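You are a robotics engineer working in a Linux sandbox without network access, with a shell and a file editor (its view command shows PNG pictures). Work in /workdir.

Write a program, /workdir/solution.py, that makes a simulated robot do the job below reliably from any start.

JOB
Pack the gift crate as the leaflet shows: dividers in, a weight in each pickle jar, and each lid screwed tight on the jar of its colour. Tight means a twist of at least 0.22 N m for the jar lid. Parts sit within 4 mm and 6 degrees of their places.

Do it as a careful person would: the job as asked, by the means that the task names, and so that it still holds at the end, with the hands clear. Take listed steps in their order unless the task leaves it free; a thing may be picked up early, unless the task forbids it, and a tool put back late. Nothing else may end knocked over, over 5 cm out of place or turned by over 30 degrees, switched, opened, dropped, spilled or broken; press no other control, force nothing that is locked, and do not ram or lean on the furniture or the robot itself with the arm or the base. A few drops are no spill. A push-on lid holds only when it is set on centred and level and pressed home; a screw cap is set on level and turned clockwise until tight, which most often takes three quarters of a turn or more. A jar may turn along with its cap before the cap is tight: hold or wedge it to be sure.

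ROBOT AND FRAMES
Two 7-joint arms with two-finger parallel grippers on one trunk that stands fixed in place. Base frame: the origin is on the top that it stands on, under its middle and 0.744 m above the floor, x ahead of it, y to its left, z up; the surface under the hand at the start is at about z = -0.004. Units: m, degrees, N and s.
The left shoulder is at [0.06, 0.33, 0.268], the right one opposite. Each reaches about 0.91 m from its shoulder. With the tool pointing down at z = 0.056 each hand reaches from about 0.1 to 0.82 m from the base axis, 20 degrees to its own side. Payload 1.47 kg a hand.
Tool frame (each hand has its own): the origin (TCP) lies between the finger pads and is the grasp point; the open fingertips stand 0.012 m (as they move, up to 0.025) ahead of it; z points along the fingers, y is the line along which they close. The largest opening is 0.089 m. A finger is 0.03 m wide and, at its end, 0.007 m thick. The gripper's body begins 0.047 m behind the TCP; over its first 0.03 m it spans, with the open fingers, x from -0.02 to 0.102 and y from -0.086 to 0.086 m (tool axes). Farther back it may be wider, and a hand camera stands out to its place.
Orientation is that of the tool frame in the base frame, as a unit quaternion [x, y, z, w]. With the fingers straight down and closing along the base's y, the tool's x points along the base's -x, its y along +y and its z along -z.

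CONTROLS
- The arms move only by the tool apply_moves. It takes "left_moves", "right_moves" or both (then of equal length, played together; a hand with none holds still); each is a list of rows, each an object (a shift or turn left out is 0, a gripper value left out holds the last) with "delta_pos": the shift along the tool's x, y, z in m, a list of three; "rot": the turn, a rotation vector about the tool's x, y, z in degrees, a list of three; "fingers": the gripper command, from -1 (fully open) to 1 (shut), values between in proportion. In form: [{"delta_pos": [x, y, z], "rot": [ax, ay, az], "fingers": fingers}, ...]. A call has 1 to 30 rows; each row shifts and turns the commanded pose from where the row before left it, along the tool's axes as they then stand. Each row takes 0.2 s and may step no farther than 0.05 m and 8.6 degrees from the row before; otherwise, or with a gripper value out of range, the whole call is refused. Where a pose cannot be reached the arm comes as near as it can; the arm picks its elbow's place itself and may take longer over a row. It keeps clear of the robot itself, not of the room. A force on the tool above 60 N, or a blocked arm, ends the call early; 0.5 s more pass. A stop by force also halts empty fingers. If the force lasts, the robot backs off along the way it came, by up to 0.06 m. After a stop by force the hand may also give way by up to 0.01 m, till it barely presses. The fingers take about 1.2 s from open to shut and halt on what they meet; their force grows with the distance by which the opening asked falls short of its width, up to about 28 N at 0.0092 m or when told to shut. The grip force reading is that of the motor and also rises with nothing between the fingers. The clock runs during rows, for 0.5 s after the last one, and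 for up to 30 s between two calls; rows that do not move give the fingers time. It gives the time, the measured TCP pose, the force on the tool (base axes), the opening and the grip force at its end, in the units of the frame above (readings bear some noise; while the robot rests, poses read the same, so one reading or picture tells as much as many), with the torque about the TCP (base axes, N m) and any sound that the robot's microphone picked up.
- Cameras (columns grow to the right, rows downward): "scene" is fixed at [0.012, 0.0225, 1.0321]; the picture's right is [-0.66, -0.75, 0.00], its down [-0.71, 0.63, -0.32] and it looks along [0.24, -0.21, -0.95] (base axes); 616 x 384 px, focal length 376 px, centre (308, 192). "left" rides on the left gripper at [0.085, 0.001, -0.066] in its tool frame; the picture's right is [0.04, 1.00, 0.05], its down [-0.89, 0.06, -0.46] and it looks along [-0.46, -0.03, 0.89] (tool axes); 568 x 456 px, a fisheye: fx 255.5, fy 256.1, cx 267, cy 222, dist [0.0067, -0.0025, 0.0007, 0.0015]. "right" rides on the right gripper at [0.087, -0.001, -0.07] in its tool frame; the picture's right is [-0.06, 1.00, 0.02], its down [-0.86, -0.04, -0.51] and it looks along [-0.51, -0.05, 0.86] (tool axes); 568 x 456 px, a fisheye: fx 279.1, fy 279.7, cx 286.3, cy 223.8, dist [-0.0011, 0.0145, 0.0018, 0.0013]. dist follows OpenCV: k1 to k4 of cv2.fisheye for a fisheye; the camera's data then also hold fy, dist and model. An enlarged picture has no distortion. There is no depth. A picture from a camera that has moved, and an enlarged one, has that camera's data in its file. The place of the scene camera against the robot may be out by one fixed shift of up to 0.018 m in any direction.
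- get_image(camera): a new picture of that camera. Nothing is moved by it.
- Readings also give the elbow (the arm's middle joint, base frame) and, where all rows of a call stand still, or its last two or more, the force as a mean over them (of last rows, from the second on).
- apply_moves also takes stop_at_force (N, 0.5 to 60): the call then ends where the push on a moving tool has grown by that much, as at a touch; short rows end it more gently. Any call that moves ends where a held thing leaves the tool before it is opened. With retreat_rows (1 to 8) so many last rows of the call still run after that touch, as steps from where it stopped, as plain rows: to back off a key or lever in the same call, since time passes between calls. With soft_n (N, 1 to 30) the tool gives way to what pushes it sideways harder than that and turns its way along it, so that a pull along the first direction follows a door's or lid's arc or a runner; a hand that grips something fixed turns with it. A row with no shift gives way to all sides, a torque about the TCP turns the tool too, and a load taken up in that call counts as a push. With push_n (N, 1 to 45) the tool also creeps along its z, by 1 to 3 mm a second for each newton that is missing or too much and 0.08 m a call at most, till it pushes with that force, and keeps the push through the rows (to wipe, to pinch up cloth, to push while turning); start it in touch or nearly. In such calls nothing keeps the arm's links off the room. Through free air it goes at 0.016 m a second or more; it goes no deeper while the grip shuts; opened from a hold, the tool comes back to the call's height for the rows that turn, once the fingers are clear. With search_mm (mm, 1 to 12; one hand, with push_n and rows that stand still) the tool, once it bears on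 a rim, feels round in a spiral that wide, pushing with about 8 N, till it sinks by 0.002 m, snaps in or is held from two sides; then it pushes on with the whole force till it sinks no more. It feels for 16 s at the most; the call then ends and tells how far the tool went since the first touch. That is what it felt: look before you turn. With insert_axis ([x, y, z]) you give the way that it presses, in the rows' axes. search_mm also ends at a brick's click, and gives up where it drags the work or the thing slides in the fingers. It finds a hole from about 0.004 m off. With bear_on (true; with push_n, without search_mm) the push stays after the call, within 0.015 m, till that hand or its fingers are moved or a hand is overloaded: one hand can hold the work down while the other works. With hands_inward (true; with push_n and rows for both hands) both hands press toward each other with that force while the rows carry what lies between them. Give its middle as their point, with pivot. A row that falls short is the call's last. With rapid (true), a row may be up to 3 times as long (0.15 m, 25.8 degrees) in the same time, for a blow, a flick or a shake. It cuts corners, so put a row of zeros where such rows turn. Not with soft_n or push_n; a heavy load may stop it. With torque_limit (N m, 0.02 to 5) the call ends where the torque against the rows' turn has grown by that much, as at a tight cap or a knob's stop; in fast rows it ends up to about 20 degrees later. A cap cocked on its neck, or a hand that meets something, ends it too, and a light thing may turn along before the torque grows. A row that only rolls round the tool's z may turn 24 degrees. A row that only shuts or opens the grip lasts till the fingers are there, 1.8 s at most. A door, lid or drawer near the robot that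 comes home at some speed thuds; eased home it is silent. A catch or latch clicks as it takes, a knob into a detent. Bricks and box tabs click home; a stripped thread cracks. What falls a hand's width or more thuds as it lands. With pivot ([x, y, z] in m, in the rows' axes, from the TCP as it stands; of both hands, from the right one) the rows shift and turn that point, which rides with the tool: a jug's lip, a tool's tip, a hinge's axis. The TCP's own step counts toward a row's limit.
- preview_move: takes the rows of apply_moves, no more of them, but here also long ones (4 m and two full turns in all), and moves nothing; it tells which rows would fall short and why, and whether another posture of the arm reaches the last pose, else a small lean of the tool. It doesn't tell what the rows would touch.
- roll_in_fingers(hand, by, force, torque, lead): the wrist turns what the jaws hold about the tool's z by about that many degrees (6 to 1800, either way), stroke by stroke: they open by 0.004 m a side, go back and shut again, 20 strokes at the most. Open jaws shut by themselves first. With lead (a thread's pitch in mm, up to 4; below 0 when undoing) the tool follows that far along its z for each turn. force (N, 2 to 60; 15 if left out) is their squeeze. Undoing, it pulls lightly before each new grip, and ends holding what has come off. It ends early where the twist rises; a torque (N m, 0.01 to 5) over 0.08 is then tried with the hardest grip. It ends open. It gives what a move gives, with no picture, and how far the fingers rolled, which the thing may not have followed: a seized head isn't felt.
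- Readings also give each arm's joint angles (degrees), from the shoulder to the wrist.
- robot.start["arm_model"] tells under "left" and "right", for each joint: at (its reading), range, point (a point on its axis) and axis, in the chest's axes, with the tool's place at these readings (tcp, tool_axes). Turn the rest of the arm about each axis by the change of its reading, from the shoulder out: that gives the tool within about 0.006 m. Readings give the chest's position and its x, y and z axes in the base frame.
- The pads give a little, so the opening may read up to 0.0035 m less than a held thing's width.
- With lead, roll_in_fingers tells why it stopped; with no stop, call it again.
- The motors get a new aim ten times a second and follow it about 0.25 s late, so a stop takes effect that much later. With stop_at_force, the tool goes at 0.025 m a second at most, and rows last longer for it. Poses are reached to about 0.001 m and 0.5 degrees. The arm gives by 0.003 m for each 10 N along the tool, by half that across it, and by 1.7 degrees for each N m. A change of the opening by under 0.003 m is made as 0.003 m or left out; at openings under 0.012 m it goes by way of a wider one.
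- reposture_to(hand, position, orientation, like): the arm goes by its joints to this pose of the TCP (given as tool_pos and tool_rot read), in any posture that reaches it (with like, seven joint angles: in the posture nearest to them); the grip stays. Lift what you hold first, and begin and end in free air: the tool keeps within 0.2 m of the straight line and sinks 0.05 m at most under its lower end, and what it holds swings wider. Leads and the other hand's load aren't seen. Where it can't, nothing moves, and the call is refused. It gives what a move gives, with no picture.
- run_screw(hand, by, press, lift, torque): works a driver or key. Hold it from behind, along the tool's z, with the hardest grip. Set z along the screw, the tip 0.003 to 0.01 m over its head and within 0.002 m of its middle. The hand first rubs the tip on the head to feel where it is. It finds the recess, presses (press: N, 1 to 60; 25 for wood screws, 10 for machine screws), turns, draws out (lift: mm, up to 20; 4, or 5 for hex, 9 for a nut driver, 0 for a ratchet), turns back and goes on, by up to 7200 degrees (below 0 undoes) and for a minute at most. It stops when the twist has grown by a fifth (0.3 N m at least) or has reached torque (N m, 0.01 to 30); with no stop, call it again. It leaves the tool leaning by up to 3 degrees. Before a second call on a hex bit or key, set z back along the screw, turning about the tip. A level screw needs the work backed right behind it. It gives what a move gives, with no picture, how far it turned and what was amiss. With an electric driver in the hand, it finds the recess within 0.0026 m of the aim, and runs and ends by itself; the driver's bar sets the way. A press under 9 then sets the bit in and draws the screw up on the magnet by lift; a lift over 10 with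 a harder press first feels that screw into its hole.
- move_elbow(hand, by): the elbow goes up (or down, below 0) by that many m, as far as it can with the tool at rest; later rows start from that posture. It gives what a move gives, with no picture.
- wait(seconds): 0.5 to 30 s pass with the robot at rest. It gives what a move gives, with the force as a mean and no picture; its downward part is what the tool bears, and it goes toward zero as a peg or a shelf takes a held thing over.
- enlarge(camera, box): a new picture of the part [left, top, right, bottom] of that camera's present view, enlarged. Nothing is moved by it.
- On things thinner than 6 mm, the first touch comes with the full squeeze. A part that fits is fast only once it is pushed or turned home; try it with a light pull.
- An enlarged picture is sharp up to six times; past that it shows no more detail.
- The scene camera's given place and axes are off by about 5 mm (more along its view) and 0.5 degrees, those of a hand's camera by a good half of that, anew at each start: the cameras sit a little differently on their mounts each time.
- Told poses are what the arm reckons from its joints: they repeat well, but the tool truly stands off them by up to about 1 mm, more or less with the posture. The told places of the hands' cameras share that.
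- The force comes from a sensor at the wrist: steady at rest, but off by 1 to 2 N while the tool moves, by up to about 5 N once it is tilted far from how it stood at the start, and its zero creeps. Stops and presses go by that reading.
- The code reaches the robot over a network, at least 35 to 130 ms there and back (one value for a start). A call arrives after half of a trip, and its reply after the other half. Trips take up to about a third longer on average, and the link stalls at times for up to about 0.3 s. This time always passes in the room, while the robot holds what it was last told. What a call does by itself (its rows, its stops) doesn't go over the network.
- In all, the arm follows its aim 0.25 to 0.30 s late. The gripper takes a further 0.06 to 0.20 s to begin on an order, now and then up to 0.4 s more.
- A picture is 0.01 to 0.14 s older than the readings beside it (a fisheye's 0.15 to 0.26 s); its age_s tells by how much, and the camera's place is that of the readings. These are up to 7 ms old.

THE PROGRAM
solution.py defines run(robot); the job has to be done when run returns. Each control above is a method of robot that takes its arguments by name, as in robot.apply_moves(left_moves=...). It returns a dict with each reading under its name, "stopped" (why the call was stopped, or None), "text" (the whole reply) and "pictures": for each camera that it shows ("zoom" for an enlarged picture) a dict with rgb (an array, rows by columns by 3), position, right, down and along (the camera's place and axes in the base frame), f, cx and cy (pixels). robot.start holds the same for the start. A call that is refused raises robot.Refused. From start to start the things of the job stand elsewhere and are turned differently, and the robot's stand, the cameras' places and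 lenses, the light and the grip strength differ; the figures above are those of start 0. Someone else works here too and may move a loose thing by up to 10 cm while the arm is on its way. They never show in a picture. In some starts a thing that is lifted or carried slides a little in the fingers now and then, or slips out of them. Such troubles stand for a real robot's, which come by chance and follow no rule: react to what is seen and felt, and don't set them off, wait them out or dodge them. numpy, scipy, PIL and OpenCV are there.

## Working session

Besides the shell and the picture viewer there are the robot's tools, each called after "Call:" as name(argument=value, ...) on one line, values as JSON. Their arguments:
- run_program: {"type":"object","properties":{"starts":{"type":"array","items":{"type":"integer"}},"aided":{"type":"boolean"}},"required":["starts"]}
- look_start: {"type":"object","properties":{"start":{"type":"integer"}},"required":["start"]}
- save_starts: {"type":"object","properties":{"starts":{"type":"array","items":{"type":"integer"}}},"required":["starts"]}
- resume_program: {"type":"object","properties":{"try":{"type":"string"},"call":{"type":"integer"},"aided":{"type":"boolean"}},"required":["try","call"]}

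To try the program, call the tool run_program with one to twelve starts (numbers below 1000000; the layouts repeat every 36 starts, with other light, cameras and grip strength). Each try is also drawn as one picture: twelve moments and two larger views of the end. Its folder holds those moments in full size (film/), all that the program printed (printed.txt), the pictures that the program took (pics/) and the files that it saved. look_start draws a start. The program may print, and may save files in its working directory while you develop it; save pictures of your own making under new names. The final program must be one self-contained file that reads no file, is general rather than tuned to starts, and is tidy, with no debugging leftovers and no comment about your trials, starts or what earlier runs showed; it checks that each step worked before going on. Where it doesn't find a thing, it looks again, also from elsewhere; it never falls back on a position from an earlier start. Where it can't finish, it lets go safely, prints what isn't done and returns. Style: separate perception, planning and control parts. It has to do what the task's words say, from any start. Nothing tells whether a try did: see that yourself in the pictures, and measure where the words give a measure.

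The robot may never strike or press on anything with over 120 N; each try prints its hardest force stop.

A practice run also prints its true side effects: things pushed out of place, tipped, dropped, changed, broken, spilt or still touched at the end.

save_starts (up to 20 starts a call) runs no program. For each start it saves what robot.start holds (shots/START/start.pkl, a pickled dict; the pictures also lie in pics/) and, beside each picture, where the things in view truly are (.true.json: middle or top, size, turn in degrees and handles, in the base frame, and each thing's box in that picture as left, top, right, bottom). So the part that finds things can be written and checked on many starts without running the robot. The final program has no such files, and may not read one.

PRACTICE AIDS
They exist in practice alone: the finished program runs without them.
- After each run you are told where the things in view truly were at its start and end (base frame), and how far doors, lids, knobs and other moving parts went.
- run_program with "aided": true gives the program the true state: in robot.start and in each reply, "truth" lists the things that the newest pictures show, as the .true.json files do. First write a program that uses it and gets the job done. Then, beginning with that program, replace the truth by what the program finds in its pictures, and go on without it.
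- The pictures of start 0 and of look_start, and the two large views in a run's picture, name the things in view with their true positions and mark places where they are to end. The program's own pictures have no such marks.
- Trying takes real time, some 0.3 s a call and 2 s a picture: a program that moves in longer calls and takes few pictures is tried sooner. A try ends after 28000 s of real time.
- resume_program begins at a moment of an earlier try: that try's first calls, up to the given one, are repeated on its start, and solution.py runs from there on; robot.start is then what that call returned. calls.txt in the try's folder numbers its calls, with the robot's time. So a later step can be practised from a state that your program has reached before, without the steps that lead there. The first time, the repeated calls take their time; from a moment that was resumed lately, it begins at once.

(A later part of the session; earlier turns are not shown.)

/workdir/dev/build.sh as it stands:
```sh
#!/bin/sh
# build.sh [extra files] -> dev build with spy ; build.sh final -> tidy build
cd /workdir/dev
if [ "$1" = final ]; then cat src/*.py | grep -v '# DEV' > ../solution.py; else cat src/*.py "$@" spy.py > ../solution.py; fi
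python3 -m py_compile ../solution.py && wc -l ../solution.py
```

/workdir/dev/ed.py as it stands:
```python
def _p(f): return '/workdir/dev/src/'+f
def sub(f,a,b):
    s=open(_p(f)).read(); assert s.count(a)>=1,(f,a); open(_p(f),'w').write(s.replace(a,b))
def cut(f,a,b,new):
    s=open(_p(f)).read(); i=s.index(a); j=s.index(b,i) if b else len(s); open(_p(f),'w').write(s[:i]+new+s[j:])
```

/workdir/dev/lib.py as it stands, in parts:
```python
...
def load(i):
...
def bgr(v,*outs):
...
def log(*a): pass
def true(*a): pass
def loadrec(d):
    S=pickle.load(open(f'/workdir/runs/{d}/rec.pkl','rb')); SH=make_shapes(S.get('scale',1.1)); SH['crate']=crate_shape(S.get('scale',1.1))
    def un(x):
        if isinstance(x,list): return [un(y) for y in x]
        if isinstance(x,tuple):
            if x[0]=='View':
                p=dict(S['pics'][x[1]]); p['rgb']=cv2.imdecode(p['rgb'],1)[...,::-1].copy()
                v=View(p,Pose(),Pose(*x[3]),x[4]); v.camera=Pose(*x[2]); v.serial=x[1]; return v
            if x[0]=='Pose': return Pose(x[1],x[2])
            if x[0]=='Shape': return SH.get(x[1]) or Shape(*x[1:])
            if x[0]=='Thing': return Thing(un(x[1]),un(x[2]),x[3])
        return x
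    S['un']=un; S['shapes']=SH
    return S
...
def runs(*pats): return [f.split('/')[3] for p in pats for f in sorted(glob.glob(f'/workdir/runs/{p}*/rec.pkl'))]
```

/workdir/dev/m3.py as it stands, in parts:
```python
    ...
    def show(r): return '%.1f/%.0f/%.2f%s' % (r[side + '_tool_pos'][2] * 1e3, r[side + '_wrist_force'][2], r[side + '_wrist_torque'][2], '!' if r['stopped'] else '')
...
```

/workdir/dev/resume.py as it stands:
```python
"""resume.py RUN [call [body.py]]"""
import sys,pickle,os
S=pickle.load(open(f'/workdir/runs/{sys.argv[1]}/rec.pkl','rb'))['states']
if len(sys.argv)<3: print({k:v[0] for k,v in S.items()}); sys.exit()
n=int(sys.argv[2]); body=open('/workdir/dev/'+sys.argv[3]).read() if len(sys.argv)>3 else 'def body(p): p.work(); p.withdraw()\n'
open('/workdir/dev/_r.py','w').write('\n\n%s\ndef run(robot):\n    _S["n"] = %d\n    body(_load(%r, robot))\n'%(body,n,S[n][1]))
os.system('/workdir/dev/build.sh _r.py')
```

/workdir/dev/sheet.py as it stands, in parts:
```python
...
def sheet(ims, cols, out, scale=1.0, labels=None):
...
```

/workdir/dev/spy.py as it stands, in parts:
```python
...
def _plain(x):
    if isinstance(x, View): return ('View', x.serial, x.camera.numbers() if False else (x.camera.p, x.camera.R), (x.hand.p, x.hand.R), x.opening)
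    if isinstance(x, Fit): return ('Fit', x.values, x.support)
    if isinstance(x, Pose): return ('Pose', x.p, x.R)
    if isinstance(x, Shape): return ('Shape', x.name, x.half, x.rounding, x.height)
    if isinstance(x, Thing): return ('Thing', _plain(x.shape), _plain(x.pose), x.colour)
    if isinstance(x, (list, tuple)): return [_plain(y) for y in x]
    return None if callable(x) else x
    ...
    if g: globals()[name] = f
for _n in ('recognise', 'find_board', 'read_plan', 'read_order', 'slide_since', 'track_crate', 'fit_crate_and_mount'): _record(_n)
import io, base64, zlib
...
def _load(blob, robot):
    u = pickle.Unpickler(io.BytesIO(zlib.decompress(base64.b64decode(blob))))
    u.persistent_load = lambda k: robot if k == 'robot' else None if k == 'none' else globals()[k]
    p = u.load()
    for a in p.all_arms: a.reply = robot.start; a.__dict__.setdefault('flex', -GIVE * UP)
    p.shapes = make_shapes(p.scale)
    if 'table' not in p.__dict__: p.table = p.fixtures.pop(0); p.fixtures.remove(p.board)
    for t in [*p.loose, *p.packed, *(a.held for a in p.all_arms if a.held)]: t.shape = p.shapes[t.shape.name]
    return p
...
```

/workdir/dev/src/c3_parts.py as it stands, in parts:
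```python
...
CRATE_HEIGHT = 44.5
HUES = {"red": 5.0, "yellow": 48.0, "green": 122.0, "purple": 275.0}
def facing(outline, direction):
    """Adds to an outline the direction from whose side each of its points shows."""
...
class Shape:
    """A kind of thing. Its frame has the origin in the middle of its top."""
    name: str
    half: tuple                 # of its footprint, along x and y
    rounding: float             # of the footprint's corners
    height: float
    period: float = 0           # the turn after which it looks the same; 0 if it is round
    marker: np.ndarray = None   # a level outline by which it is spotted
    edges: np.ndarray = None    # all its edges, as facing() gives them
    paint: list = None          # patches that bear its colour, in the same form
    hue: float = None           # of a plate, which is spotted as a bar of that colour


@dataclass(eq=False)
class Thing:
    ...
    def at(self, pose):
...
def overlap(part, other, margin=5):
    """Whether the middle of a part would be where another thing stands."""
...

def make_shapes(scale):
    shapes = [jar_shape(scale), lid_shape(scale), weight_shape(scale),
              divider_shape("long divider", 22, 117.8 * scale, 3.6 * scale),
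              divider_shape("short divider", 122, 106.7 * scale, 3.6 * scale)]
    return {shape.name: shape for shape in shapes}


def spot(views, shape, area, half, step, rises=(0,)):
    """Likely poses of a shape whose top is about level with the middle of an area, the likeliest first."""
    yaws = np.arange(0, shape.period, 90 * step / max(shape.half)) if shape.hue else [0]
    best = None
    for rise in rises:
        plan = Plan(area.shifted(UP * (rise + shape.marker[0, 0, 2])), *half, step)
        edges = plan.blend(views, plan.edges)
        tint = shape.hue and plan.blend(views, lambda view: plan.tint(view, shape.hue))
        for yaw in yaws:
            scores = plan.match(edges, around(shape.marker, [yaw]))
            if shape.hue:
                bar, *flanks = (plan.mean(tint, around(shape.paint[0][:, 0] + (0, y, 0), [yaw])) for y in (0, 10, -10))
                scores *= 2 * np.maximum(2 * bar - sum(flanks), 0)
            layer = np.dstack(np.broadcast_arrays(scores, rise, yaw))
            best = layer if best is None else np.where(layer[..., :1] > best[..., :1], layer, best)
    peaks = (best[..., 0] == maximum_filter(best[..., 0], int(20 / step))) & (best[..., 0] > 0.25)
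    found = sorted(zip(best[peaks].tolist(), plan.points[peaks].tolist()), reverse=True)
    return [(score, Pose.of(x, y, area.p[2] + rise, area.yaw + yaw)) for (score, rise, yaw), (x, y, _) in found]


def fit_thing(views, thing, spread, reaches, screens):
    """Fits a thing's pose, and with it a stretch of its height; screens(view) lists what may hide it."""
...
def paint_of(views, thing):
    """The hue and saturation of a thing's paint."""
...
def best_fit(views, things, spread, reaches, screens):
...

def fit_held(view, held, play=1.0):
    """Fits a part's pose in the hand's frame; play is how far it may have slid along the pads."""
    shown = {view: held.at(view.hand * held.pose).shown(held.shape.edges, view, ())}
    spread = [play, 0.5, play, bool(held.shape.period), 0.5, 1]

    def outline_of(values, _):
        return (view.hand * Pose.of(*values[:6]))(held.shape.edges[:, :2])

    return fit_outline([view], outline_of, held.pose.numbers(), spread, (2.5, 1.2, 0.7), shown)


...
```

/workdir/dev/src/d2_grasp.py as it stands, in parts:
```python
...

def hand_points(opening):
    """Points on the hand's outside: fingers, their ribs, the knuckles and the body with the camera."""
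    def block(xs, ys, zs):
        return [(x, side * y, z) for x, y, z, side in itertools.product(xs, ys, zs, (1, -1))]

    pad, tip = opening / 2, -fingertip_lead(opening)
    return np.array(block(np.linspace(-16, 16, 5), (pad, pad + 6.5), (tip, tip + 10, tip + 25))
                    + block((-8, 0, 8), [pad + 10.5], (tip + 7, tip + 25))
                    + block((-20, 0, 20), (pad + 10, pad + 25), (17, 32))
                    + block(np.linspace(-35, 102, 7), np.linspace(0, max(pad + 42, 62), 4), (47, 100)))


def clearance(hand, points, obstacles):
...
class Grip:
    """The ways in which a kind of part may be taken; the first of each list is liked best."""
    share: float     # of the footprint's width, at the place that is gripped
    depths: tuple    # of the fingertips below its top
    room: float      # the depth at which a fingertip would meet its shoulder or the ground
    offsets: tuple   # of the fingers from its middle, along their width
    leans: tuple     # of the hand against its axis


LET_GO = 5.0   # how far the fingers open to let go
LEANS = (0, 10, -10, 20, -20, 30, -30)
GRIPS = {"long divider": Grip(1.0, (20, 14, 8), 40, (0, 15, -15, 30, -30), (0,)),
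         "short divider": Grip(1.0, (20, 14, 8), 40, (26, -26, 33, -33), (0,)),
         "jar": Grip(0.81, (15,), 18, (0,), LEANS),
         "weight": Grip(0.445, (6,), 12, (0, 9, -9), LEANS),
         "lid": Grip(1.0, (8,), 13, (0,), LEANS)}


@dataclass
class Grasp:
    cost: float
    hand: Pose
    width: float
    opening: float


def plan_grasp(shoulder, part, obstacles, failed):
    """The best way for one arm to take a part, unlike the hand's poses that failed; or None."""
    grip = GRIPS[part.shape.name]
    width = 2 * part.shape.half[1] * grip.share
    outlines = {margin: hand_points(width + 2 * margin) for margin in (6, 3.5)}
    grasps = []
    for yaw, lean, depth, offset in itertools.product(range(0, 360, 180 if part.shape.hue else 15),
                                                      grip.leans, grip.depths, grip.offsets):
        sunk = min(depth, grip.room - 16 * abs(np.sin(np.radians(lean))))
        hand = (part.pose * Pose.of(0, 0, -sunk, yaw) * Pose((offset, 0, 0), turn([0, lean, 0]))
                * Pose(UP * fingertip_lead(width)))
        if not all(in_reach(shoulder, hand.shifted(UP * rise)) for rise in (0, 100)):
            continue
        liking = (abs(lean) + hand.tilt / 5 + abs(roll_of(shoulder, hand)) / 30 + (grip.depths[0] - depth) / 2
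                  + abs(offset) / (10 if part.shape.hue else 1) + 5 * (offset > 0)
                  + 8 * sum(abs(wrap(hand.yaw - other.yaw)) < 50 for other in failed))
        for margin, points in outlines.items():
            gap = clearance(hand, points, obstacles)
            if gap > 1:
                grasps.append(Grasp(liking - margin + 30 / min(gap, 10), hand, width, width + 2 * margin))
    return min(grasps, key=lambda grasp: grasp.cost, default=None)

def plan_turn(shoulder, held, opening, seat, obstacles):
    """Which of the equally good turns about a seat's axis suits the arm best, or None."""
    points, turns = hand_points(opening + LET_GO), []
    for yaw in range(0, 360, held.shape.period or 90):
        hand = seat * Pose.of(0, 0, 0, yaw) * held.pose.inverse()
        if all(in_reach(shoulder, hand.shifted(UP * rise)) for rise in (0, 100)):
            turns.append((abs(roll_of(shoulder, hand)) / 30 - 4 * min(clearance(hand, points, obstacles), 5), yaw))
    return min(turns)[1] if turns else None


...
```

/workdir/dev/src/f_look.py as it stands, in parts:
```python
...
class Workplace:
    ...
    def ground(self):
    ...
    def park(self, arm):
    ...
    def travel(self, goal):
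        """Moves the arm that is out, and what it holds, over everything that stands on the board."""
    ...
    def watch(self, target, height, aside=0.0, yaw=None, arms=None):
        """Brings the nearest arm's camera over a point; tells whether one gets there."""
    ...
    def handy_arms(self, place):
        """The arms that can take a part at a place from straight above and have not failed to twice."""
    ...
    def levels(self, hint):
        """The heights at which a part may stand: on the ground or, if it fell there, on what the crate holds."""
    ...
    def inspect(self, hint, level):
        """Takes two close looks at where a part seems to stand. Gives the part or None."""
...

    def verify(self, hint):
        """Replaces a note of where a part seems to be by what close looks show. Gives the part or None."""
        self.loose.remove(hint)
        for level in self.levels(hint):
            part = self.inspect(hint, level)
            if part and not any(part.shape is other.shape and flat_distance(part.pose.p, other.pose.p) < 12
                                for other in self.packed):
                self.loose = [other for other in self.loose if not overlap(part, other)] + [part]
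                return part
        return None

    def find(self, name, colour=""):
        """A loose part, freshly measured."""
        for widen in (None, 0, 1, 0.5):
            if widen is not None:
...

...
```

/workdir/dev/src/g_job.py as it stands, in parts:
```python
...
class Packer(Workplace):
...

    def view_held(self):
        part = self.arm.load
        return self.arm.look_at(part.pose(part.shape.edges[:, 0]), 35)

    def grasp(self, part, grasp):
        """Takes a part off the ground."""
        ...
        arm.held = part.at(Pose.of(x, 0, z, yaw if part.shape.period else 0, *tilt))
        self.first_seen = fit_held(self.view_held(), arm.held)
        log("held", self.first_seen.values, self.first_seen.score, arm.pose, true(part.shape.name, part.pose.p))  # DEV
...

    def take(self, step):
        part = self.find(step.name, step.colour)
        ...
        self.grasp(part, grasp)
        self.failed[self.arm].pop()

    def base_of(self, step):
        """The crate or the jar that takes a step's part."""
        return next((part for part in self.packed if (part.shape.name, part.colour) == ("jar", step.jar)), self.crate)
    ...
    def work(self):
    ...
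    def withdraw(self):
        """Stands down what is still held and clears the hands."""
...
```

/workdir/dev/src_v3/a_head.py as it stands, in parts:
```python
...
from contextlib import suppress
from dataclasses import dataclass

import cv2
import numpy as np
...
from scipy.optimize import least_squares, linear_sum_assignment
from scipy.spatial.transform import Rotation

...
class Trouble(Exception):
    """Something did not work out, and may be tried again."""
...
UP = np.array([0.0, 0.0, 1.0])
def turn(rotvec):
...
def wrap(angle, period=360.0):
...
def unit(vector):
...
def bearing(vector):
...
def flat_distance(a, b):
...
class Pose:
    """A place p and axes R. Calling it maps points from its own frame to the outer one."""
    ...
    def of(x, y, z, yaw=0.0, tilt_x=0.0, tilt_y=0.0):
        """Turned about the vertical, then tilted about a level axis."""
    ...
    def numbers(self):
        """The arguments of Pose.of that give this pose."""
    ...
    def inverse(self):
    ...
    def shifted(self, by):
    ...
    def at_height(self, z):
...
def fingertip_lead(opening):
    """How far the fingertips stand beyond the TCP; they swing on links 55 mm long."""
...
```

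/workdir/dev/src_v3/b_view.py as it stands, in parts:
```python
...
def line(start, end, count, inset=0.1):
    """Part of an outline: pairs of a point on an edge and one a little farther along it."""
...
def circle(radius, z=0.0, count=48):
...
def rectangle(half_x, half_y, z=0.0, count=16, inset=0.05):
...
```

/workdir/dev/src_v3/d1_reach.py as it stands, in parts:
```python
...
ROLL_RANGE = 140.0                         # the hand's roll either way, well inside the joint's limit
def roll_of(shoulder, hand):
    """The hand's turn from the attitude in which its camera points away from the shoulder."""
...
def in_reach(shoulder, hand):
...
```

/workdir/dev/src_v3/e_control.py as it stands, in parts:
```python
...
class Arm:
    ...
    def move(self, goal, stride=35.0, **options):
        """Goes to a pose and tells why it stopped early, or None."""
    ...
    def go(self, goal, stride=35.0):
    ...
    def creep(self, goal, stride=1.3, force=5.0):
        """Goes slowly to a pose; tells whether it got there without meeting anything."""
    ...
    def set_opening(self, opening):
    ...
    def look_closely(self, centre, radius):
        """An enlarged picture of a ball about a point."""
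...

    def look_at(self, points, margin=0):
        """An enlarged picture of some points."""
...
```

View /tmp/o.png

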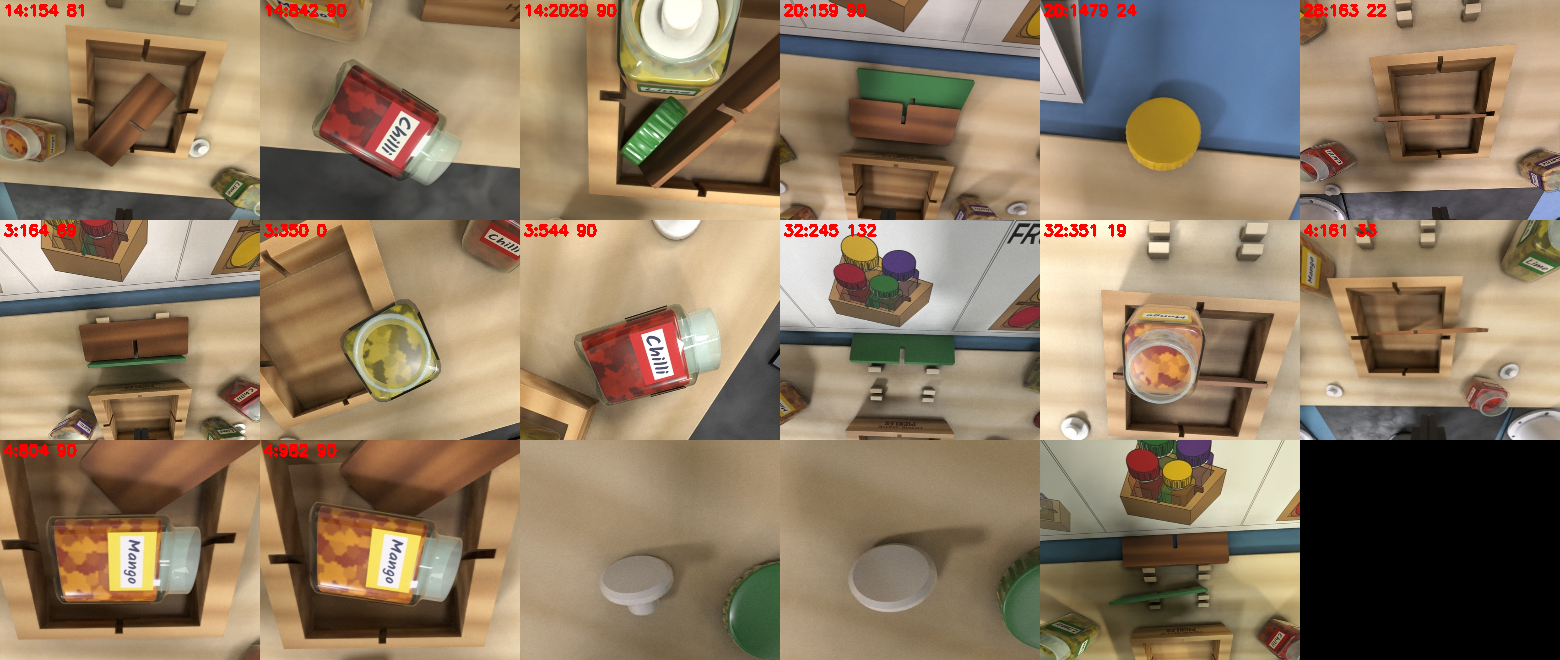

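```bash
cd /workdir/dev; cp -r src src_v4
export OMP_NUM_THREADS=1 OPENBLAS_NUM_THREADS=1; python3 - <<'E'
from ed import *
f='c3_parts.py'
sub(f,'''    hue: float = None           # of a plate, which is spotted as a bar of that colour
''','''    hue: float = None           # of a plate, which is spotted as a bar of that colour
    upright: Pose = None        # of a shape that lies on its side: the standing shape's frame in its own
''')
sub(f,'''def make_shapes(scale):''','''def lying_jar(jar):
    x, y, neck = jar.height / 2, jar.half[1], 0.81 * jar.half[1]
    upright = Pose((x, 0, -y), turn([0, 90, 0]))
    label = upright(jar.edges[jar.edges[:, 2, 0] < -0.9, :2])
    rim = upright(circle(neck))
    flanks = [line((start, side * half, z), (end, side * half, z), 10)
              for start, end, half, z in ((x - 14, x, neck, -y), (-x, x - 24, y, -4)) for side in (1, -1)]
    edges = np.concatenate([label, rim[rim[:, 0, 2] > -y], line((-x, -y, -1), (-x, y, -1), 12, 0.2), *flanks])
    return Shape("jar", (x, y), 0, 2 * y, 360, label, facing(edges, UP), [facing(upright(jar.paint[2][:, :2]), UP)],
                 upright=upright)


def lying_divider(divider):
    """The long divider has its notch in its top edge, the short one in its foot."""
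    x, y, thickness = divider.half[0], divider.height / 2, 2 * divider.half[1]
    mouth = y if divider.name == "long divider" else -y
    notch = [line((side * thickness, 0, 0), (side * thickness, mouth, 0), 8) for side in (0.6, -0.6)]
    face = np.concatenate([rectangle(x, y, count=20), *notch])
    paint = np.concatenate([line((-x, share * y, 0), (x, share * y, 0), 20, 0.03) for share in (-0.6, 0, 0.6)])
    return Shape(divider.name, (x, y), 0, thickness, 360, face, facing(face, UP), [facing(paint, UP)], divider.hue,
                 Pose((0, y, -thickness / 2), turn([-90, 0, 0])))


def make_shapes(scale):''')
sub(f,"if shape.hue else [0]\n    best = None","if shape.period > 90 else [0]\n    flank, best = 2 * shape.half[1] + 6, None")
sub(f,"for y in (0, 10, -10))","for y in (0, flank, -flank))")
E
cat > tf.py <<'E'
from lib import *
import time
def fallen(views, shape, area, screens, half=110):
    starts = []
    for rise in (0, 20, 40):
        for sc, pose in spot(views[:1], shape, area.shifted(UP * (shape.height + rise)), (half, half), 1.5)[:2]:
            starts += [Thing(shape, pose * Pose.of(0, 0, 0, flip, *tilt)) for flip in range(0, shape.period, 180) for tilt in ((0,0),(35,0),(-35,0),(0,22),(0,-22))]
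    if not starts: return None
    fit = best_fit(views, starts, [6, 6, 12, 5, 15, 15], (8, 4, 2, 1), screens)
    return fit
ims=[]
for r in runs('022'):
    S=loadrec(r)
    for c in S['calls']:
        if c[0]=='fell':
            V,part,crate=S['un'](c[2]); t=c[3]
            if part.shape.name=='lid': continue
            area=Pose((*(np.array(t['centre'][:2])*1e3+10),crate.pose.p[2]-CRATE_HEIGHT))
            out=[]; t0=time.time()
            for sh in (part.shape,(lying_divider if part.shape.hue else lying_jar)(part.shape)):
                f=fallen(V[:3],sh,area,lambda v:[])
                if f: out.append((f.score,f,sh))
            if not out: print(r,c[1],'none'); continue
            _,f,sh=max(out,key=lambda o:o[0])
            print(r[9:],c[1],t['tilt'],np.array(t['centre'])*1e3,'|',f.pose((0,0,-sh.height/2)).round(),f.values[3:6].round(),'lying' if sh.upright else '',f.support,[round(o[0],2) for o in out],paint_of(V,Thing(sh,f.pose)),'%.0fs'%(time.time()-t0))
            ims.append(cv2.resize(bgr(V[0],f.pose(sh.edges[:,:2])),(390,330)))
sheet(ims,4,'/tmp/o.png')
E
python3 tf.py
```

```text
14 154 81 [312.  30.  40.] | [313.  30.  39.] [154.   0.  21.] lying [0.86 0.75 0.79] [np.float64(0.59), np.float64(0.8)] [23.54  0.57] 8s
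14 842 90 [190.  86.  33.] | [190.  88.  33.] [-109.    3.   -1.] lying [0.62 0.75 0.88] [np.float64(0.38), np.float64(0.75)] [355.31   0.68] 5s
20 159 90 [424.  -4.  17.] | [425.  -4.  16.] [-88.   0.   0.] lying [0.81 0.78 0.94] [np.float64(0.56), np.float64(0.84)] [21.08  0.58] 9s
28 163 22 [336.  98.  56.] | [367. 100.  46.] [-79.  -2.  -1.] lying [0.68 0.61 0.67] [np.float64(0.52), np.float64(0.66)] [27.93  0.5 ] 9s
3 164 69 [447. -93.  25.] | [448. -93.  24.] [93. -1. 20.] lying [0.97 0.93 0.97] [np.float64(0.58), np.float64(0.95)] [23.65  0.6 ] 8s
3 350 0 [ 283. -156.   89.] | [ 283. -156.   89.] [10.  0.  0.]  [0.94 0.93 0.97] [np.float64(0.95), np.float64(0.42)] [123.86   0.46] 5s
3 544 90 [ 228. -223.   28.] | [ 227. -224.   29.] [-136.    7.   -8.] lying [0.55 0.55 0.55] [np.float64(0.47), np.float64(0.55)] [359.7    0.68] 5s
32 245 132 [533.  81.  13.] | [533.  81.  11.] [ 80.  -8. -43.]  [0.85 0.56 0.86] [np.float64(0.76), np.float64(0.73)] [122.41   0.35] 6s
32 351 19 [399. 128.  80.] | [392. 130.  88.] [-1. -2. -3.]  [0.57 0.39 0.53] [np.float64(0.5), np.float64(0.48)] [48.42  0.62] 5s
4 161 33 [314. -81.  65.] | [ 311. -106.   29.] [ 87. -34.   4.]  [0.32 0.53 0.85] [np.float64(0.57), np.float64(0.44)] [26.02  0.55] 8s
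4 804 90 [304. -56.  37.] | [304. -56.  37.] [-94.  -1.  -0.] lying [0.87 0.77 0.77] [np.float64(0.49), np.float64(0.8)] [50.88  0.71] 5s
4 982 90 [313. -55.  37.] | [310. -60.  37.] [77.  5.  2.] lying [0.69 0.52 0.63] [np.float64(0.48), np.float64(0.61)] [50.93  0.71] 5s
```

View /tmp/o.png

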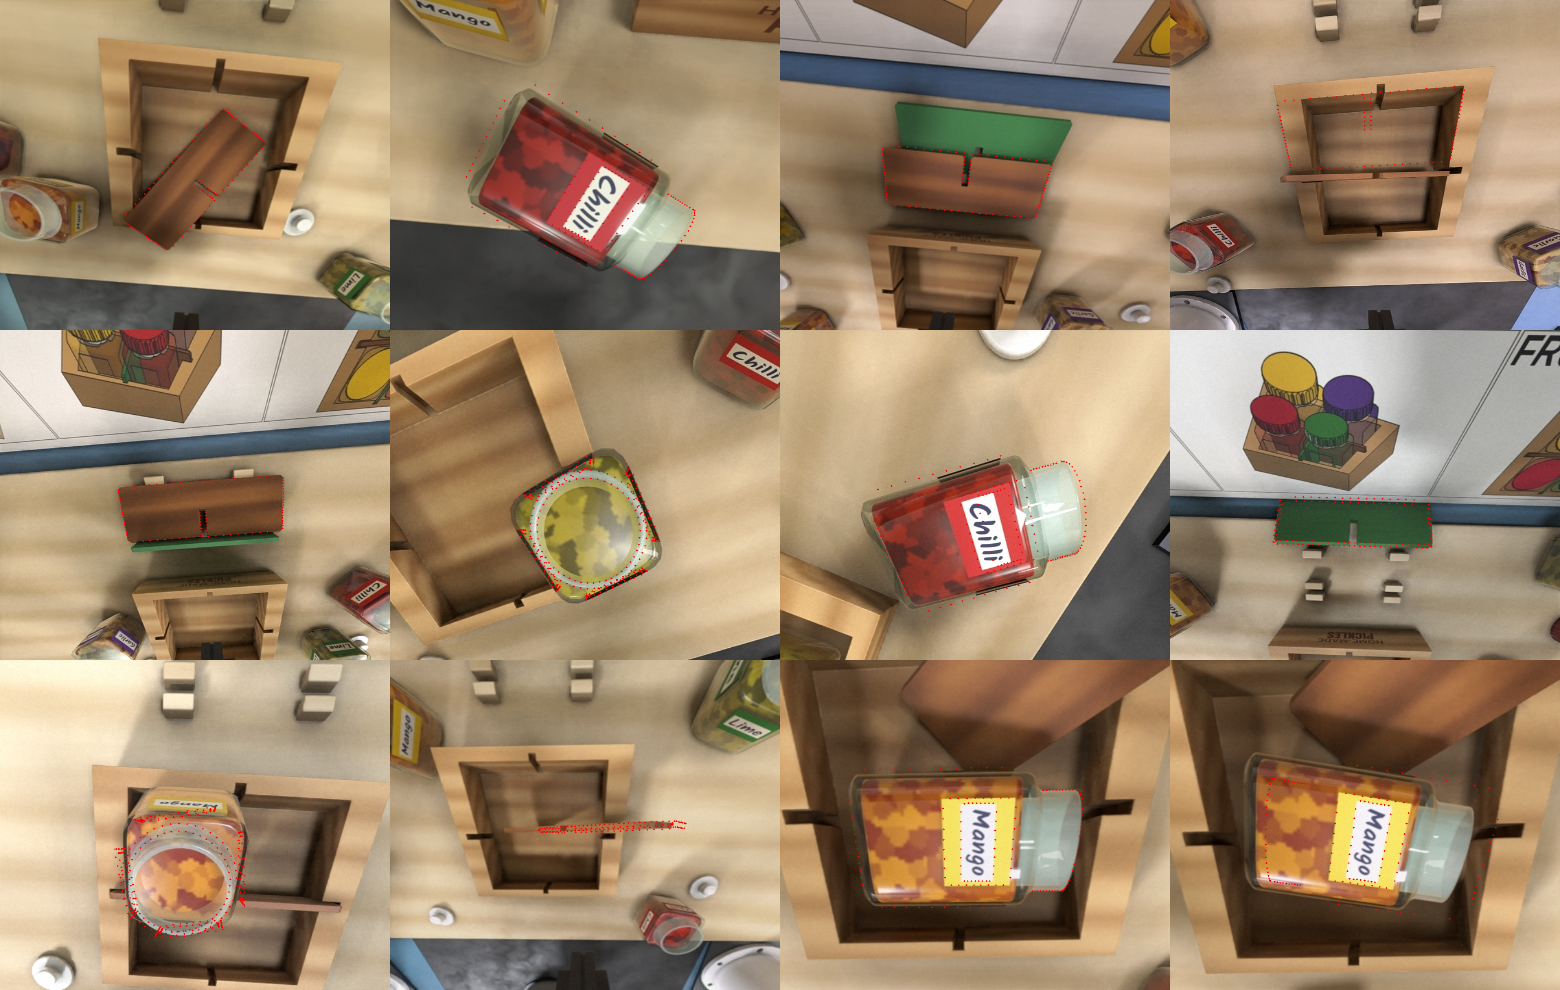

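```bash
cd /workdir/dev; export OMP_NUM_THREADS=1 OPENBLAS_NUM_THREADS=1; python3 - <<'E'
import json,glob
H={}
for f in glob.glob('/workdir/shots/*/pics/*scene*.true.json')+glob.glob('/workdir/shots/*/*scene*.true.json'):
    d=json.load(open(f)); d=d if isinstance(d,list) else d['things']
    for t in d:
        if 'divider' in t['name'] or 'mango pickle jar'==t['name'] or 'rack' in t['name']: H.setdefault(t['name'],[]).append(t['size'])
import numpy as np
for k,v in H.items(): print(k,np.min(v,0),np.max(v,0))
from ed import *
f='c3_parts.py'
sub(f,'''def fit_held(''','''def recognise_fallen(views, shapes, colour, area, screens):
    """The part that some views show in an area, as one of its shapes and however tilted; or None."""
    found = []
    for shape, rise in itertools.product(shapes, (0, 20, 40)):
        for _, pose in spot(views[:1], shape, area.shifted(UP * (shape.height + rise)), (150, 150), 1.5)[:2]:
            starts = [Thing(shape, pose * Pose.of(0, 0, 0, flip, *tilt)) for flip in range(0, shape.period, 180)
                      for tilt in ((0, 0), (35, 0), (-35, 0), (0, 25), (0, -25))]
            fit = best_fit(views, starts, [6, 6, 12, 5, 15, 15], (8, 4, 2, 1), screens)
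            hue, saturation = paint_of(views, Thing(shape, fit.pose))
            log("fallen", shape.name, bool(shape.upright), fit.values, fit.support, hue, saturation)  # DEV
            if fit.score > 0.7 and abs(wrap(hue - (shape.hue or HUES[colour]))) < 25:
                found.append((fit.score, Thing(shape, fit.pose, colour)))
    return max(found, key=lambda pair: pair[0], default=(0, None))[1]


def fit_held(''')
sub(f,'''def make_shapes(scale):''','''def lying(shape):
    return lying_divider(shape) if shape.hue else lying_jar(shape)


def make_shapes(scale):''')
sub('a_head.py','from scipy.spatial.transform','from scipy.spatial.distance import cdist\nfrom scipy.spatial.transform')
f='d2_grasp.py'
sub(f,"62), 4), (47, 100)))","62), 4), (47, 73, 100)))")
cut(f,'''    leans: tuple ''','''def plan_turn''','''    leans: tuple     # of the hand against its axis
    turn: int        # between the hand's yaws


LET_GO = 5.0   # how far the fingers open to let go
LEANS = (0, 10, -10, 20, -20, 30, -30)
GRIPS = {"long divider": Grip(1.0, (20, 14, 8), 40, (0, 15, -15, 30, -30), (0,), 180),
         "short divider": Grip(1.0, (20, 14, 8), 40, (26, -26, 33, -33), (0,), 180),
         "jar": Grip(0.81, (15,), 18, (0,), LEANS, 15),
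         "weight": Grip(0.445, (6,), 12, (0, 9, -9), LEANS, 15),
         "lid": Grip(1.0, (8,), 13, (0,), LEANS, 15)}
EDGE_GRIP = Grip(1.0, (4,), 4, (14, -14, 26, -26, 40, -40), (0,), 180)   # of a lying divider
BODY_GRIP = Grip(1.0, (26, 18), 40, (-6,), LEANS, 180)                   # of a lying jar


@dataclass
class Grasp:
    cost: float
    hand: Pose
    width: float
    opening: float


def holds(part):
    """All grasps that suit a part as such."""
    shape = part.shape
    grip = (EDGE_GRIP if shape.hue else BODY_GRIP) if shape.upright else GRIPS[shape.name]
    width = 2 * shape.half[1] * grip.share
    for yaw, lean, depth, offset in itertools.product(range(0, 360, grip.turn), grip.leans, grip.depths, grip.offsets):
        sunk = min(depth, grip.room - 16 * abs(np.sin(np.radians(lean))))
        hand = (part.pose * Pose.of(0, 0, -sunk, yaw) * Pose((offset, 0, 0), turn([0, lean, 0]))
                * Pose(UP * fingertip_lead(width)))
        cost = abs(lean) + (grip.depths[0] - depth) / 2 + abs(offset) / (10 if shape.hue else 1) + 5 * (offset > 0)
        for margin in (6, 3.5):
            yield Grasp(cost - margin, hand, width, width + 2 * margin)


def plan_grasp(shoulder, part, obstacles, failed):
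    """The best way for one arm to take a part, unlike the hand's poses that failed; or None."""
    grasps = []
    for grasp in holds(part):
        hand = grasp.hand
        if hand.tilt > 55 or not all(in_reach(shoulder, hand.shifted(UP * rise)) for rise in (0, 100)):
            continue
        gap = clearance(hand, hand_points(grasp.opening), obstacles)
        if gap > 1:
            grasp.cost += (hand.tilt / 5 + abs(roll_of(shoulder, hand)) / 30 + 30 / min(gap, 10)
                           + 8 * sum(abs(wrap(hand.yaw - other.yaw)) < 50 for other in failed))
            grasps.append(grasp)
    return min(grasps, key=lambda grasp: grasp.cost, default=None)


def plan_handover(giver, taker, part, opening, place):
    """The pose in which a hand offers a part, and the other hand's grasp; both lean toward their own shoulders.

    The part's pose and the grasp are in the frame of the hand that gives.
    """
    plans = []
    for grasp in holds(part):
        gap = cdist(grasp.hand(hand_points(grasp.opening)), hand_points(opening + LET_GO)).min()
        up, across = unit(UP + grasp.hand.R[:, 2]), unit(UP - grasp.hand.R[:, 2])
        for swing in range(-30, 31, 15):
            offer = Pose.of(*place, bearing(giver - taker) + swing) * Pose(R=np.array([across, np.cross(up, across), up]))
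            roll = max(abs(roll_of(giver, offer)), abs(roll_of(taker, offer * grasp.hand)))
            if gap > 5 and roll < ROLL_RANGE:
                plans.append((grasp.cost - min(gap, 25) + abs(swing) / 10 + roll / 10, offer, grasp))
    if not plans:
        raise Trouble(f"the {part} cannot be handed over")
    return min(plans, key=lambda plan: plan[0])[1:]


''')
sub(f,"def hand_points(opening):","@lru_cache\ndef hand_points(opening):")
sub('a_head.py','from dataclasses import dataclass\n','from dataclasses import dataclass\nfrom functools import lru_cache\n')
f='f_look.py'
cut(f,'''    def verify(self, hint):''','''    def find(self''','''    def inspect_fall(self, hint):
        """Looks all round where a jar or a divider was, as it may have toppled. Gives the part or None."""
        area, views = hint.pose.at_height(self.ground), []
        for aside, yaw in ((0, 0), (130, 55), (130, -55)):
            if not self.watch(area.p, 310, aside, self.bench.yaw + yaw, [self.arm] if views else self.handy_arms(area.p)):
                return None
            views.append(self.arm.look_closely(area.p + UP * 25, 140))
        shape = self.shapes[hint.shape.name]
        return recognise_fallen(views, [shape, lying(shape)], hint.colour, Pose(area.p), self.screens)

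    def sightings(self, hint):
        """What ever more thorough looks show where a part seems to be."""
        if not hint.shape.upright:
            for level in self.levels(hint):
                yield self.inspect(hint, level)
        if hint.shape.hue or (hint.shape.name == "jar" and hint.colour):
            yield self.inspect_fall(hint)

    def verify(self, hint):
        """Replaces a note of where a part seems to be by what close looks show. Gives the part or None."""
        self.loose.remove(hint)
        for part in self.sightings(hint):
            if part and not any(part.shape is other.shape and flat_distance(part.pose.p, other.pose.p) < 12
                                for other in self.packed):
                self.loose = [other for other in self.loose if not overlap(part, other)] + [part]
                return part
        return None

''')
f='g_job.py'
cut(f,'''    def grasp(self, part, grasp):''','''    def take(self''','''    def shut_on(self, arm, part, grasp):
        """Shuts a hand on a part and notes how it sits in the fingers; tells whether they got it."""
        x, _, z, yaw, *tilt = (arm.pose.inverse() * part.pose).numbers()
        arm.set_opening(0)
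        log("shut", arm.opening - grasp.width, x, z)  # DEV
        if not -min(4.5, grasp.width / 2) < arm.opening - grasp.width < 3:
            arm.set_opening(grasp.opening)
            return False
        arm.held = part.at(Pose.of(x, 0, z, yaw if part.shape.period else 0, *tilt))
        self.first_seen = fit_held(arm.view_held(), arm.held)
        log("held", self.first_seen.values, self.first_seen.score, arm.pose, true(part.shape.name, part.pose.p))  # DEV
        return True

    def grasp(self, part, grasp):
        """Takes a part off the ground."""
        arm = self.arm
        self.travel(grasp.hand.at_height(max(self.ground + 140, grasp.hand.p[2] + 40)))
        arm.set_opening(grasp.opening)
        for rise, stride in ((30, 5), (0, 2.5)):
            view = arm.look_closely(part.pose((0, 0, -part.shape.height / 3)), 1.2 * max(part.shape.half) + 15)
            fit = fit_thing([view], part, [1, 1, 1, 0.5, 0, 0], (2, 1), self.screens)
            log("still there", fit.pose.p - part.pose.p, fit.score, true(part.shape.name, part.pose.p))  # DEV
            if fit.score < 0.45 or flat_distance(fit.pose.p, part.pose.p) > 2.5:
                raise Trouble(f"the {part} is no longer where it was seen")
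            if not arm.creep(grasp.hand.shifted(part.pose.R[:, 2] * rise), stride):
                raise Trouble(f"the hand met something on its way to the {part}")
        if not self.shut_on(arm, part, grasp):
            raise Trouble(f"the fingers did not shut on the {part}")
        self.loose.remove(part)
        arm.go(arm.aim.shifted(UP * 25), 6)

    def hand_over(self):
        """The other hand takes the held part, which was picked up on its side, by its top."""
        giver, taker = sorted(self.all_arms, key=lambda arm: arm is not self.arm)
        held = giver.held
        part = Thing(self.shapes[held.shape.name], held.pose * held.shape.upright, held.colour)
        offer, grasp = plan_handover(giver.shoulder, taker.shoulder, part, giver.opening, (400, 0, self.ground + 200))
        log("handover", offer, offer * grasp.hand, part.pose.inverse() * grasp.hand)  # DEV
        self.travel(offer)
        hand = giver.pose * grasp.hand
        try:
            taker.set_opening(grasp.opening)
            taker.go(hand * Pose(UP * 130))
            taker.go(hand * Pose(UP * 35), 15)
            if not (taker.creep(hand, 2.5, 3) and self.shut_on(taker, part.at(giver.pose * part.pose), grasp)):
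                raise Trouble(f"the other hand did not get the {part}")
            giver.held, self.arm = None, taker
            giver.set_opening(giver.opening + 2 * LET_GO)
        finally:
            idle = giver if self.arm is taker else taker
            idle.move(idle.aim * Pose(UP * 100), 12)
            self.park(idle)

''')
cut(f,"    def view_held(self):","    def shut_on","")
sub(f,"self.view_held()","arm.view_held()")
sub(f,'''        self.failed[self.arm].pop()
''','''        self.failed[self.arm].pop()
        if part.shape.upright:
            self.hand_over()
''')
sub('e_control.py','''    def look_at(self''','''    def view_held(self):
        return self.look_at(self.load.pose(self.held.shape.edges[:, 0]), 35)

    def look_at(self''')
E
sed -i "s/for _n in ('recognise', /for _n in ('recognise', 'recognise_fallen', /; s/return ('Shape', x.name, x.half, x.rounding, x.height)/return ('Shape', ('lying ' if x.upright else '') + x.name, x.half, x.rounding, x.height)/; s/: t.shape = p.shapes\[t.shape.name\]/: t.shape = lying(p.shapes[t.shape.name]) if t.shape.upright else p.shapes[t.shape.name]/" spy.py
sed -i "s/; SH\['crate'\]=/; SH.update({'lying '+k:lying(SH[k]) for k in ('jar','long divider','short divider')}); SH['crate']=/" lib.py
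python3 --version; python3 - <<'E'
from lib import *
import time
SH=make_shapes(1.1); L=np.array([60,330,268.]); R=L*[1,-1,1]
for n in ('long divider','short divider','jar'):
    sh=lying(SH[n]); part=Thing(sh,Pose())
    for g in holds(part):
        if g.opening-g.width<10 or g.hand.tilt>1 or abs(g.hand.p[0])>15 or (n=='jar' and g.hand.p[2]>0): continue
        held=g.hand.inverse(); up=Thing(SH[n],held*sh.upright); t=time.time()
        o,t2=plan_handover(L,R,up,g.width,(400,0,210))
        print(n,g.hand.numbers()[:4].round(),'offer',o.numbers()[3:].round(),'taker',(o*t2.hand).numbers().round(),(up.pose.inverse()*t2.hand).numbers()[:4].round(),'rolls',round(roll_of(L,o)),round(roll_of(R,o*t2.hand)),'gap %.0f'%cdist(t2.hand(hand_points(t2.opening)),hand_points(g.width+5)).min(),'%.1fs'%(time.time()-t))
E
python3 resume.py 023_start150
```

```text
long divider [0.121 0.004 0.045] [0.133 0.004 0.048]
short divider [0.11  0.004 0.045] [0.121 0.004 0.048]
mango pickle jar [0.047 0.047 0.08 ] [0.052 0.052 0.086]
Python 3.13.15
long divider [14.  0. 19.  0.] offer [180. -45.   0.] taker [444. -35. 215.  -0.  45.  -0.] [-30.   0.   5. 180.] rolls -136 -38 gap 9 0.0s
long divider [-14.   0.  19.   0.] offer [180. -45.   0.] taker [356. -35. 215.  -0.  45.  -0.] [ 30.  -0.   5. 180.] rolls -136 -45 gap 9 0.0s
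long divider [-14.   0.  19. 180.] offer [ -0. -45.   0.] taker [356. -35. 215.  -0.  45.  -0.] [ 30.  -0.   5. 180.] rolls 44 -45 gap 9 0.0s
long divider [ 14.  -0.  19. 180.] offer [ -0. -45.   0.] taker [444. -35. 215.  -0.  45.  -0.] [-30.   0.   5. 180.] rolls 44 -38 gap 9 0.0s
short divider [14.  0. 19.  0.] offer [180. -45.   0.] taker [447. -35. 215.  -0.  45.  -0.] [-33.   0.   5. 180.] rolls -136 -37 gap 9 0.0s
short divider [-14.   0.  19.   0.] offer [180. -45.   0.] taker [353. -35. 215.  -0.  45.  -0.] [ 33.  -0.   5. 180.] rolls -136 -45 gap 10 0.0s
short divider [-14.   0.  19. 180.] offer [ -0. -45.   0.] taker [353. -35. 215.  -0.  45.  -0.] [ 33.  -0.   5. 180.] rolls 44 -45 gap 9 0.0s
short divider [ 14.  -0.  19. 180.] offer [ -0. -45.   0.] taker [447. -35. 215.  -0.  45.  -0.] [-33.   0.   5. 180.] rolls 44 -37 gap 9 0.0s
jar [-6.  0. -3.  0.] offer [-60. -39. -22.] taker [428. -48. 234. -45.  39.  22.] [ 0.  0.  9. 15.] rolls -16 -83 gap 18 0.2s
jar [  6.  -0.  -3. 180.] offer [ 60. -39.  22.] taker [377. -40. 226. -30.  39. -23.] [ 0.  0.  9. 90.] rolls 104 -72 gap 13 0.2s
{116: 'long divider', 144: 'long divider'}
```

```bash
cd /workdir/dev; cat > b_div.py <<'E'
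def body(p):
    p.todo = [s for s in p.todo if 'divider' in s.name]
    try: p.work()
    except (Trouble, Stuck) as e: print('GAVE UP', e)
    p.withdraw()
E
python3 resume.py 023_start150 116 b_div.py
```

```text
1780 ../solution.py
```

Call:
resume_program(try="023_start150", call=116)

```text
start 150: the program ran to its end; ended at 378 s after 133 calls; force stops 0; side effects: none; picture: runs/024_start150/film.png
truly, at the start (base frame, m): long divider middle [0.471, 0.006, 0.031], turned 89.0 degrees; short divider middle [0.446, 0.03, 0.031], turned -85.0 degrees; lime pickle jar middle [0.393, 0.161, 0.05], turned -36.0 degrees; pickle weight middle [0.267, 0.249, 0.018], turned 37.0 degrees; mango pickle jar middle [0.248, 0.161, 0.05], turned -91.0 degrees; pickle weight middle [0.208, -0.148, 0.018], turned 44.0 degrees; chilli pickle jar middle [0.36, -0.145, 0.05], turned -18.0 degrees; pickle weight middle [0.489, 0.306, 0.018], turned -24.0 degrees; garlic pickle jar middle [0.279, -0.199, 0.05], turned 8.0 degrees; pickle weight middle [0.226, -0.344, 0.018], turned 160.0 degrees; jar lid middle [0.481, -0.346, 0.012], turned -69.0 degrees; jar lid middle [0.352, -0.228, 0.015], turned -172.0 degrees; jar lid middle [0.292, 0.365, 0.015], turned -155.0 degrees; jar lid middle [0.481, 0.382, 0.011], turned 168.0 degrees; pickle crate leaflet middle [0.615, -0.022, 0.129], turned -91.0 degrees; gift crate middle [0.324, 0.009, 0.03], turned -91.0 degrees
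truly, at the end (base frame, m): long divider middle [0.326, 0.007, 0.037], turned 88.0 degrees; short divider middle [0.325, 0.008, 0.037], turned -2.0 degrees; lime pickle jar middle [0.393, 0.161, 0.05], turned -36.0 degrees; pickle weight middle [0.267, 0.249, 0.018], turned 37.0 degrees; mango pickle jar middle [0.248, 0.161, 0.05], turned -91.0 degrees; pickle weight middle [0.208, -0.148, 0.018], turned 44.0 degrees; chilli pickle jar middle [0.36, -0.145, 0.05], turned -18.0 degrees; pickle weight middle [0.489, 0.306, 0.018], turned -24.0 degrees; garlic pickle jar middle [0.279, -0.199, 0.05], turned 8.0 degrees; pickle weight middle [0.226, -0.344, 0.018], turned 160.0 degrees; jar lid middle [0.481, -0.346, 0.012], turned -69.0 degrees; jar lid middle [0.352, -0.228, 0.015], turned -172.0 degrees; jar lid middle [0.292, 0.365, 0.015], turned -155.0 degrees; jar lid middle [0.481, 0.383, 0.011], turned 168.0 degrees; checked napkin middle [0.3, 0.607, 0.01], its own corners [[0.345, 0.661, -0.003], [0.379, 0.559, 0.023], [0.289, 0.452, -0.003], [0.196, 0.704, -0.003]], 39% lying open; striped towel middle [0.273, -0.524, 0.019], its own corners [[0.269, -0.467, -0.001], [0.169, -0.602, -0.001], [0.378, -0.605, -0.001], [0.239, -0.458, 0.046]], 24% lying open
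```

```bash
cd /workdir; dev/lg 024_start150 '^[0-9]+ t[0-9]+ p[0-9]+ [a-zA-Z]' 150 | grep -vE "still|crate " | head -50
```

```text
116 p0 STEP long divider
122 p2 recognise long divider [470.9 5.62 54.5 88.2 0.00 0.00 1.01] [0.92 0.89] 28.70 0.55
122 p2 found long divider [470.9 5.62 54.5 88.2 0.00 0.00] None
122 p2 grasp 3.42 [15.0 0.00 4.54 180.0 0.00 0.00] 12.00
133 p4 shut -0.39 14.59 -4.91
135 p5 held [15.4 0.10 -5.37 179.6 -0.25 0.13] 0.98 [471.5 20.3 59.3 -91.8 -0.08 -0.08] None
137 p5 TROUBLE the long divider slipped out of the fingers
137 p5 SLIP the long divider slipped out of the fingers [470.6 6.21 141.2 88.0 0.00 -0.00]
143 p7 recognise long divider [471.2 16.6 55.1 88.2 0.00 0.00 1.01] [0.91 0.89] 28.49 0.55
143 p7 TROUBLE the long divider does not sit in its place
143 p7 STEP long divider
149 p9 recognise long divider [471.5 16.9 55.7 88.2 0.00 0.00 1.00] [0.94 0.82] 29.71 0.55
149 p9 found long divider [471.5 16.9 55.7 88.2 0.00 0.00] None
149 p9 grasp 2.10 [15.0 0.00 4.54 180.0 0.00 0.00] 12.00
160 p11 shut -0.39 14.71 -5.05
162 p12 held [13.8 0.07 -4.82 179.4 -0.09 0.70] 0.90 [471.5 31.6 60.7 -91.8 0.08 0.24] None
172 p15 steady long divider [0.00 0.00 0.00] [324.4 23.4 187.6 -91.8 -0.08 -0.24] None
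176 p15 in long divider [0.00 0.00 0.00 0.00 0.00 0.00] [-0.12 0.05 0.00 0.25 -0.22 -0.15]
178 p15 caught long divider [0.00 0.00 0.00 0.00 0.00 0.00] [-3.79 0.16 6.46 -0.10 0.09 -5.84]
182 p15 in long divider [0.00 0.00 0.00 0.23 0.00 0.00] [0.25 -0.03 0.17 0.39 -0.08 -0.24]
186 p15 seated [0.25 -0.55 3.34 0.16 0.25 -0.08]
196 p17 confirm long divider [-0.01 0.08 0.20 -0.02 0.00 -0.09] [0.86 0.95] None
196 p17 STEP short divider
202 p19 recognise short divider [445.8 29.7 54.9 94.4 0.00 0.00 0.99] [0.94 0.94] 119.02 0.43
202 p19 found short divider [445.8 29.7 54.9 94.4 0.00 0.00] None
202 p19 grasp 1.27 [26.0 -0.00 4.54 180.0 0.00 0.00] 12.00
213 p21 shut -0.39 25.87 -4.34
215 p22 held [26.5 -0.12 -5.01 179.8 -0.15 0.29] 1.00 [444.0 55.5 59.0 -85.5 -0.32 -0.17] None
225 p25 steady short divider [0.00 0.00 0.00] [298.3 7.50 188.1 -1.38 0.34 -0.46] None
229 p25 in short divider [0.00 0.00 0.00 0.00 0.00 0.00] [0.13 -0.50 0.44 0.05 -0.14 0.14]
232 p25 in short divider [0.00 0.00 0.00 0.00 0.00 0.00] [-0.26 -0.31 -0.52 -0.08 -0.08 -0.33]
237 p25 seated [-0.20 0.04 3.52 -0.19 -0.09 0.12]
247 p27 confirm short divider [-0.16 0.60 1.61 -0.04 0.03 -0.48] [0.94 0.97] None
249 p27 END real 232.16 cpu 5.28
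```

```bash
cd /workdir/dev; sed 's/^def body(p):/def body(p):\n    p.loose.append(Thing(p.shapes["long divider"], Pose.of(470.6, 5, 140, 88)))/' b_div.py > b_150.py; python3 resume.py 023_start150 144 b_150.py
```

```text
1781 ../solution.py
```

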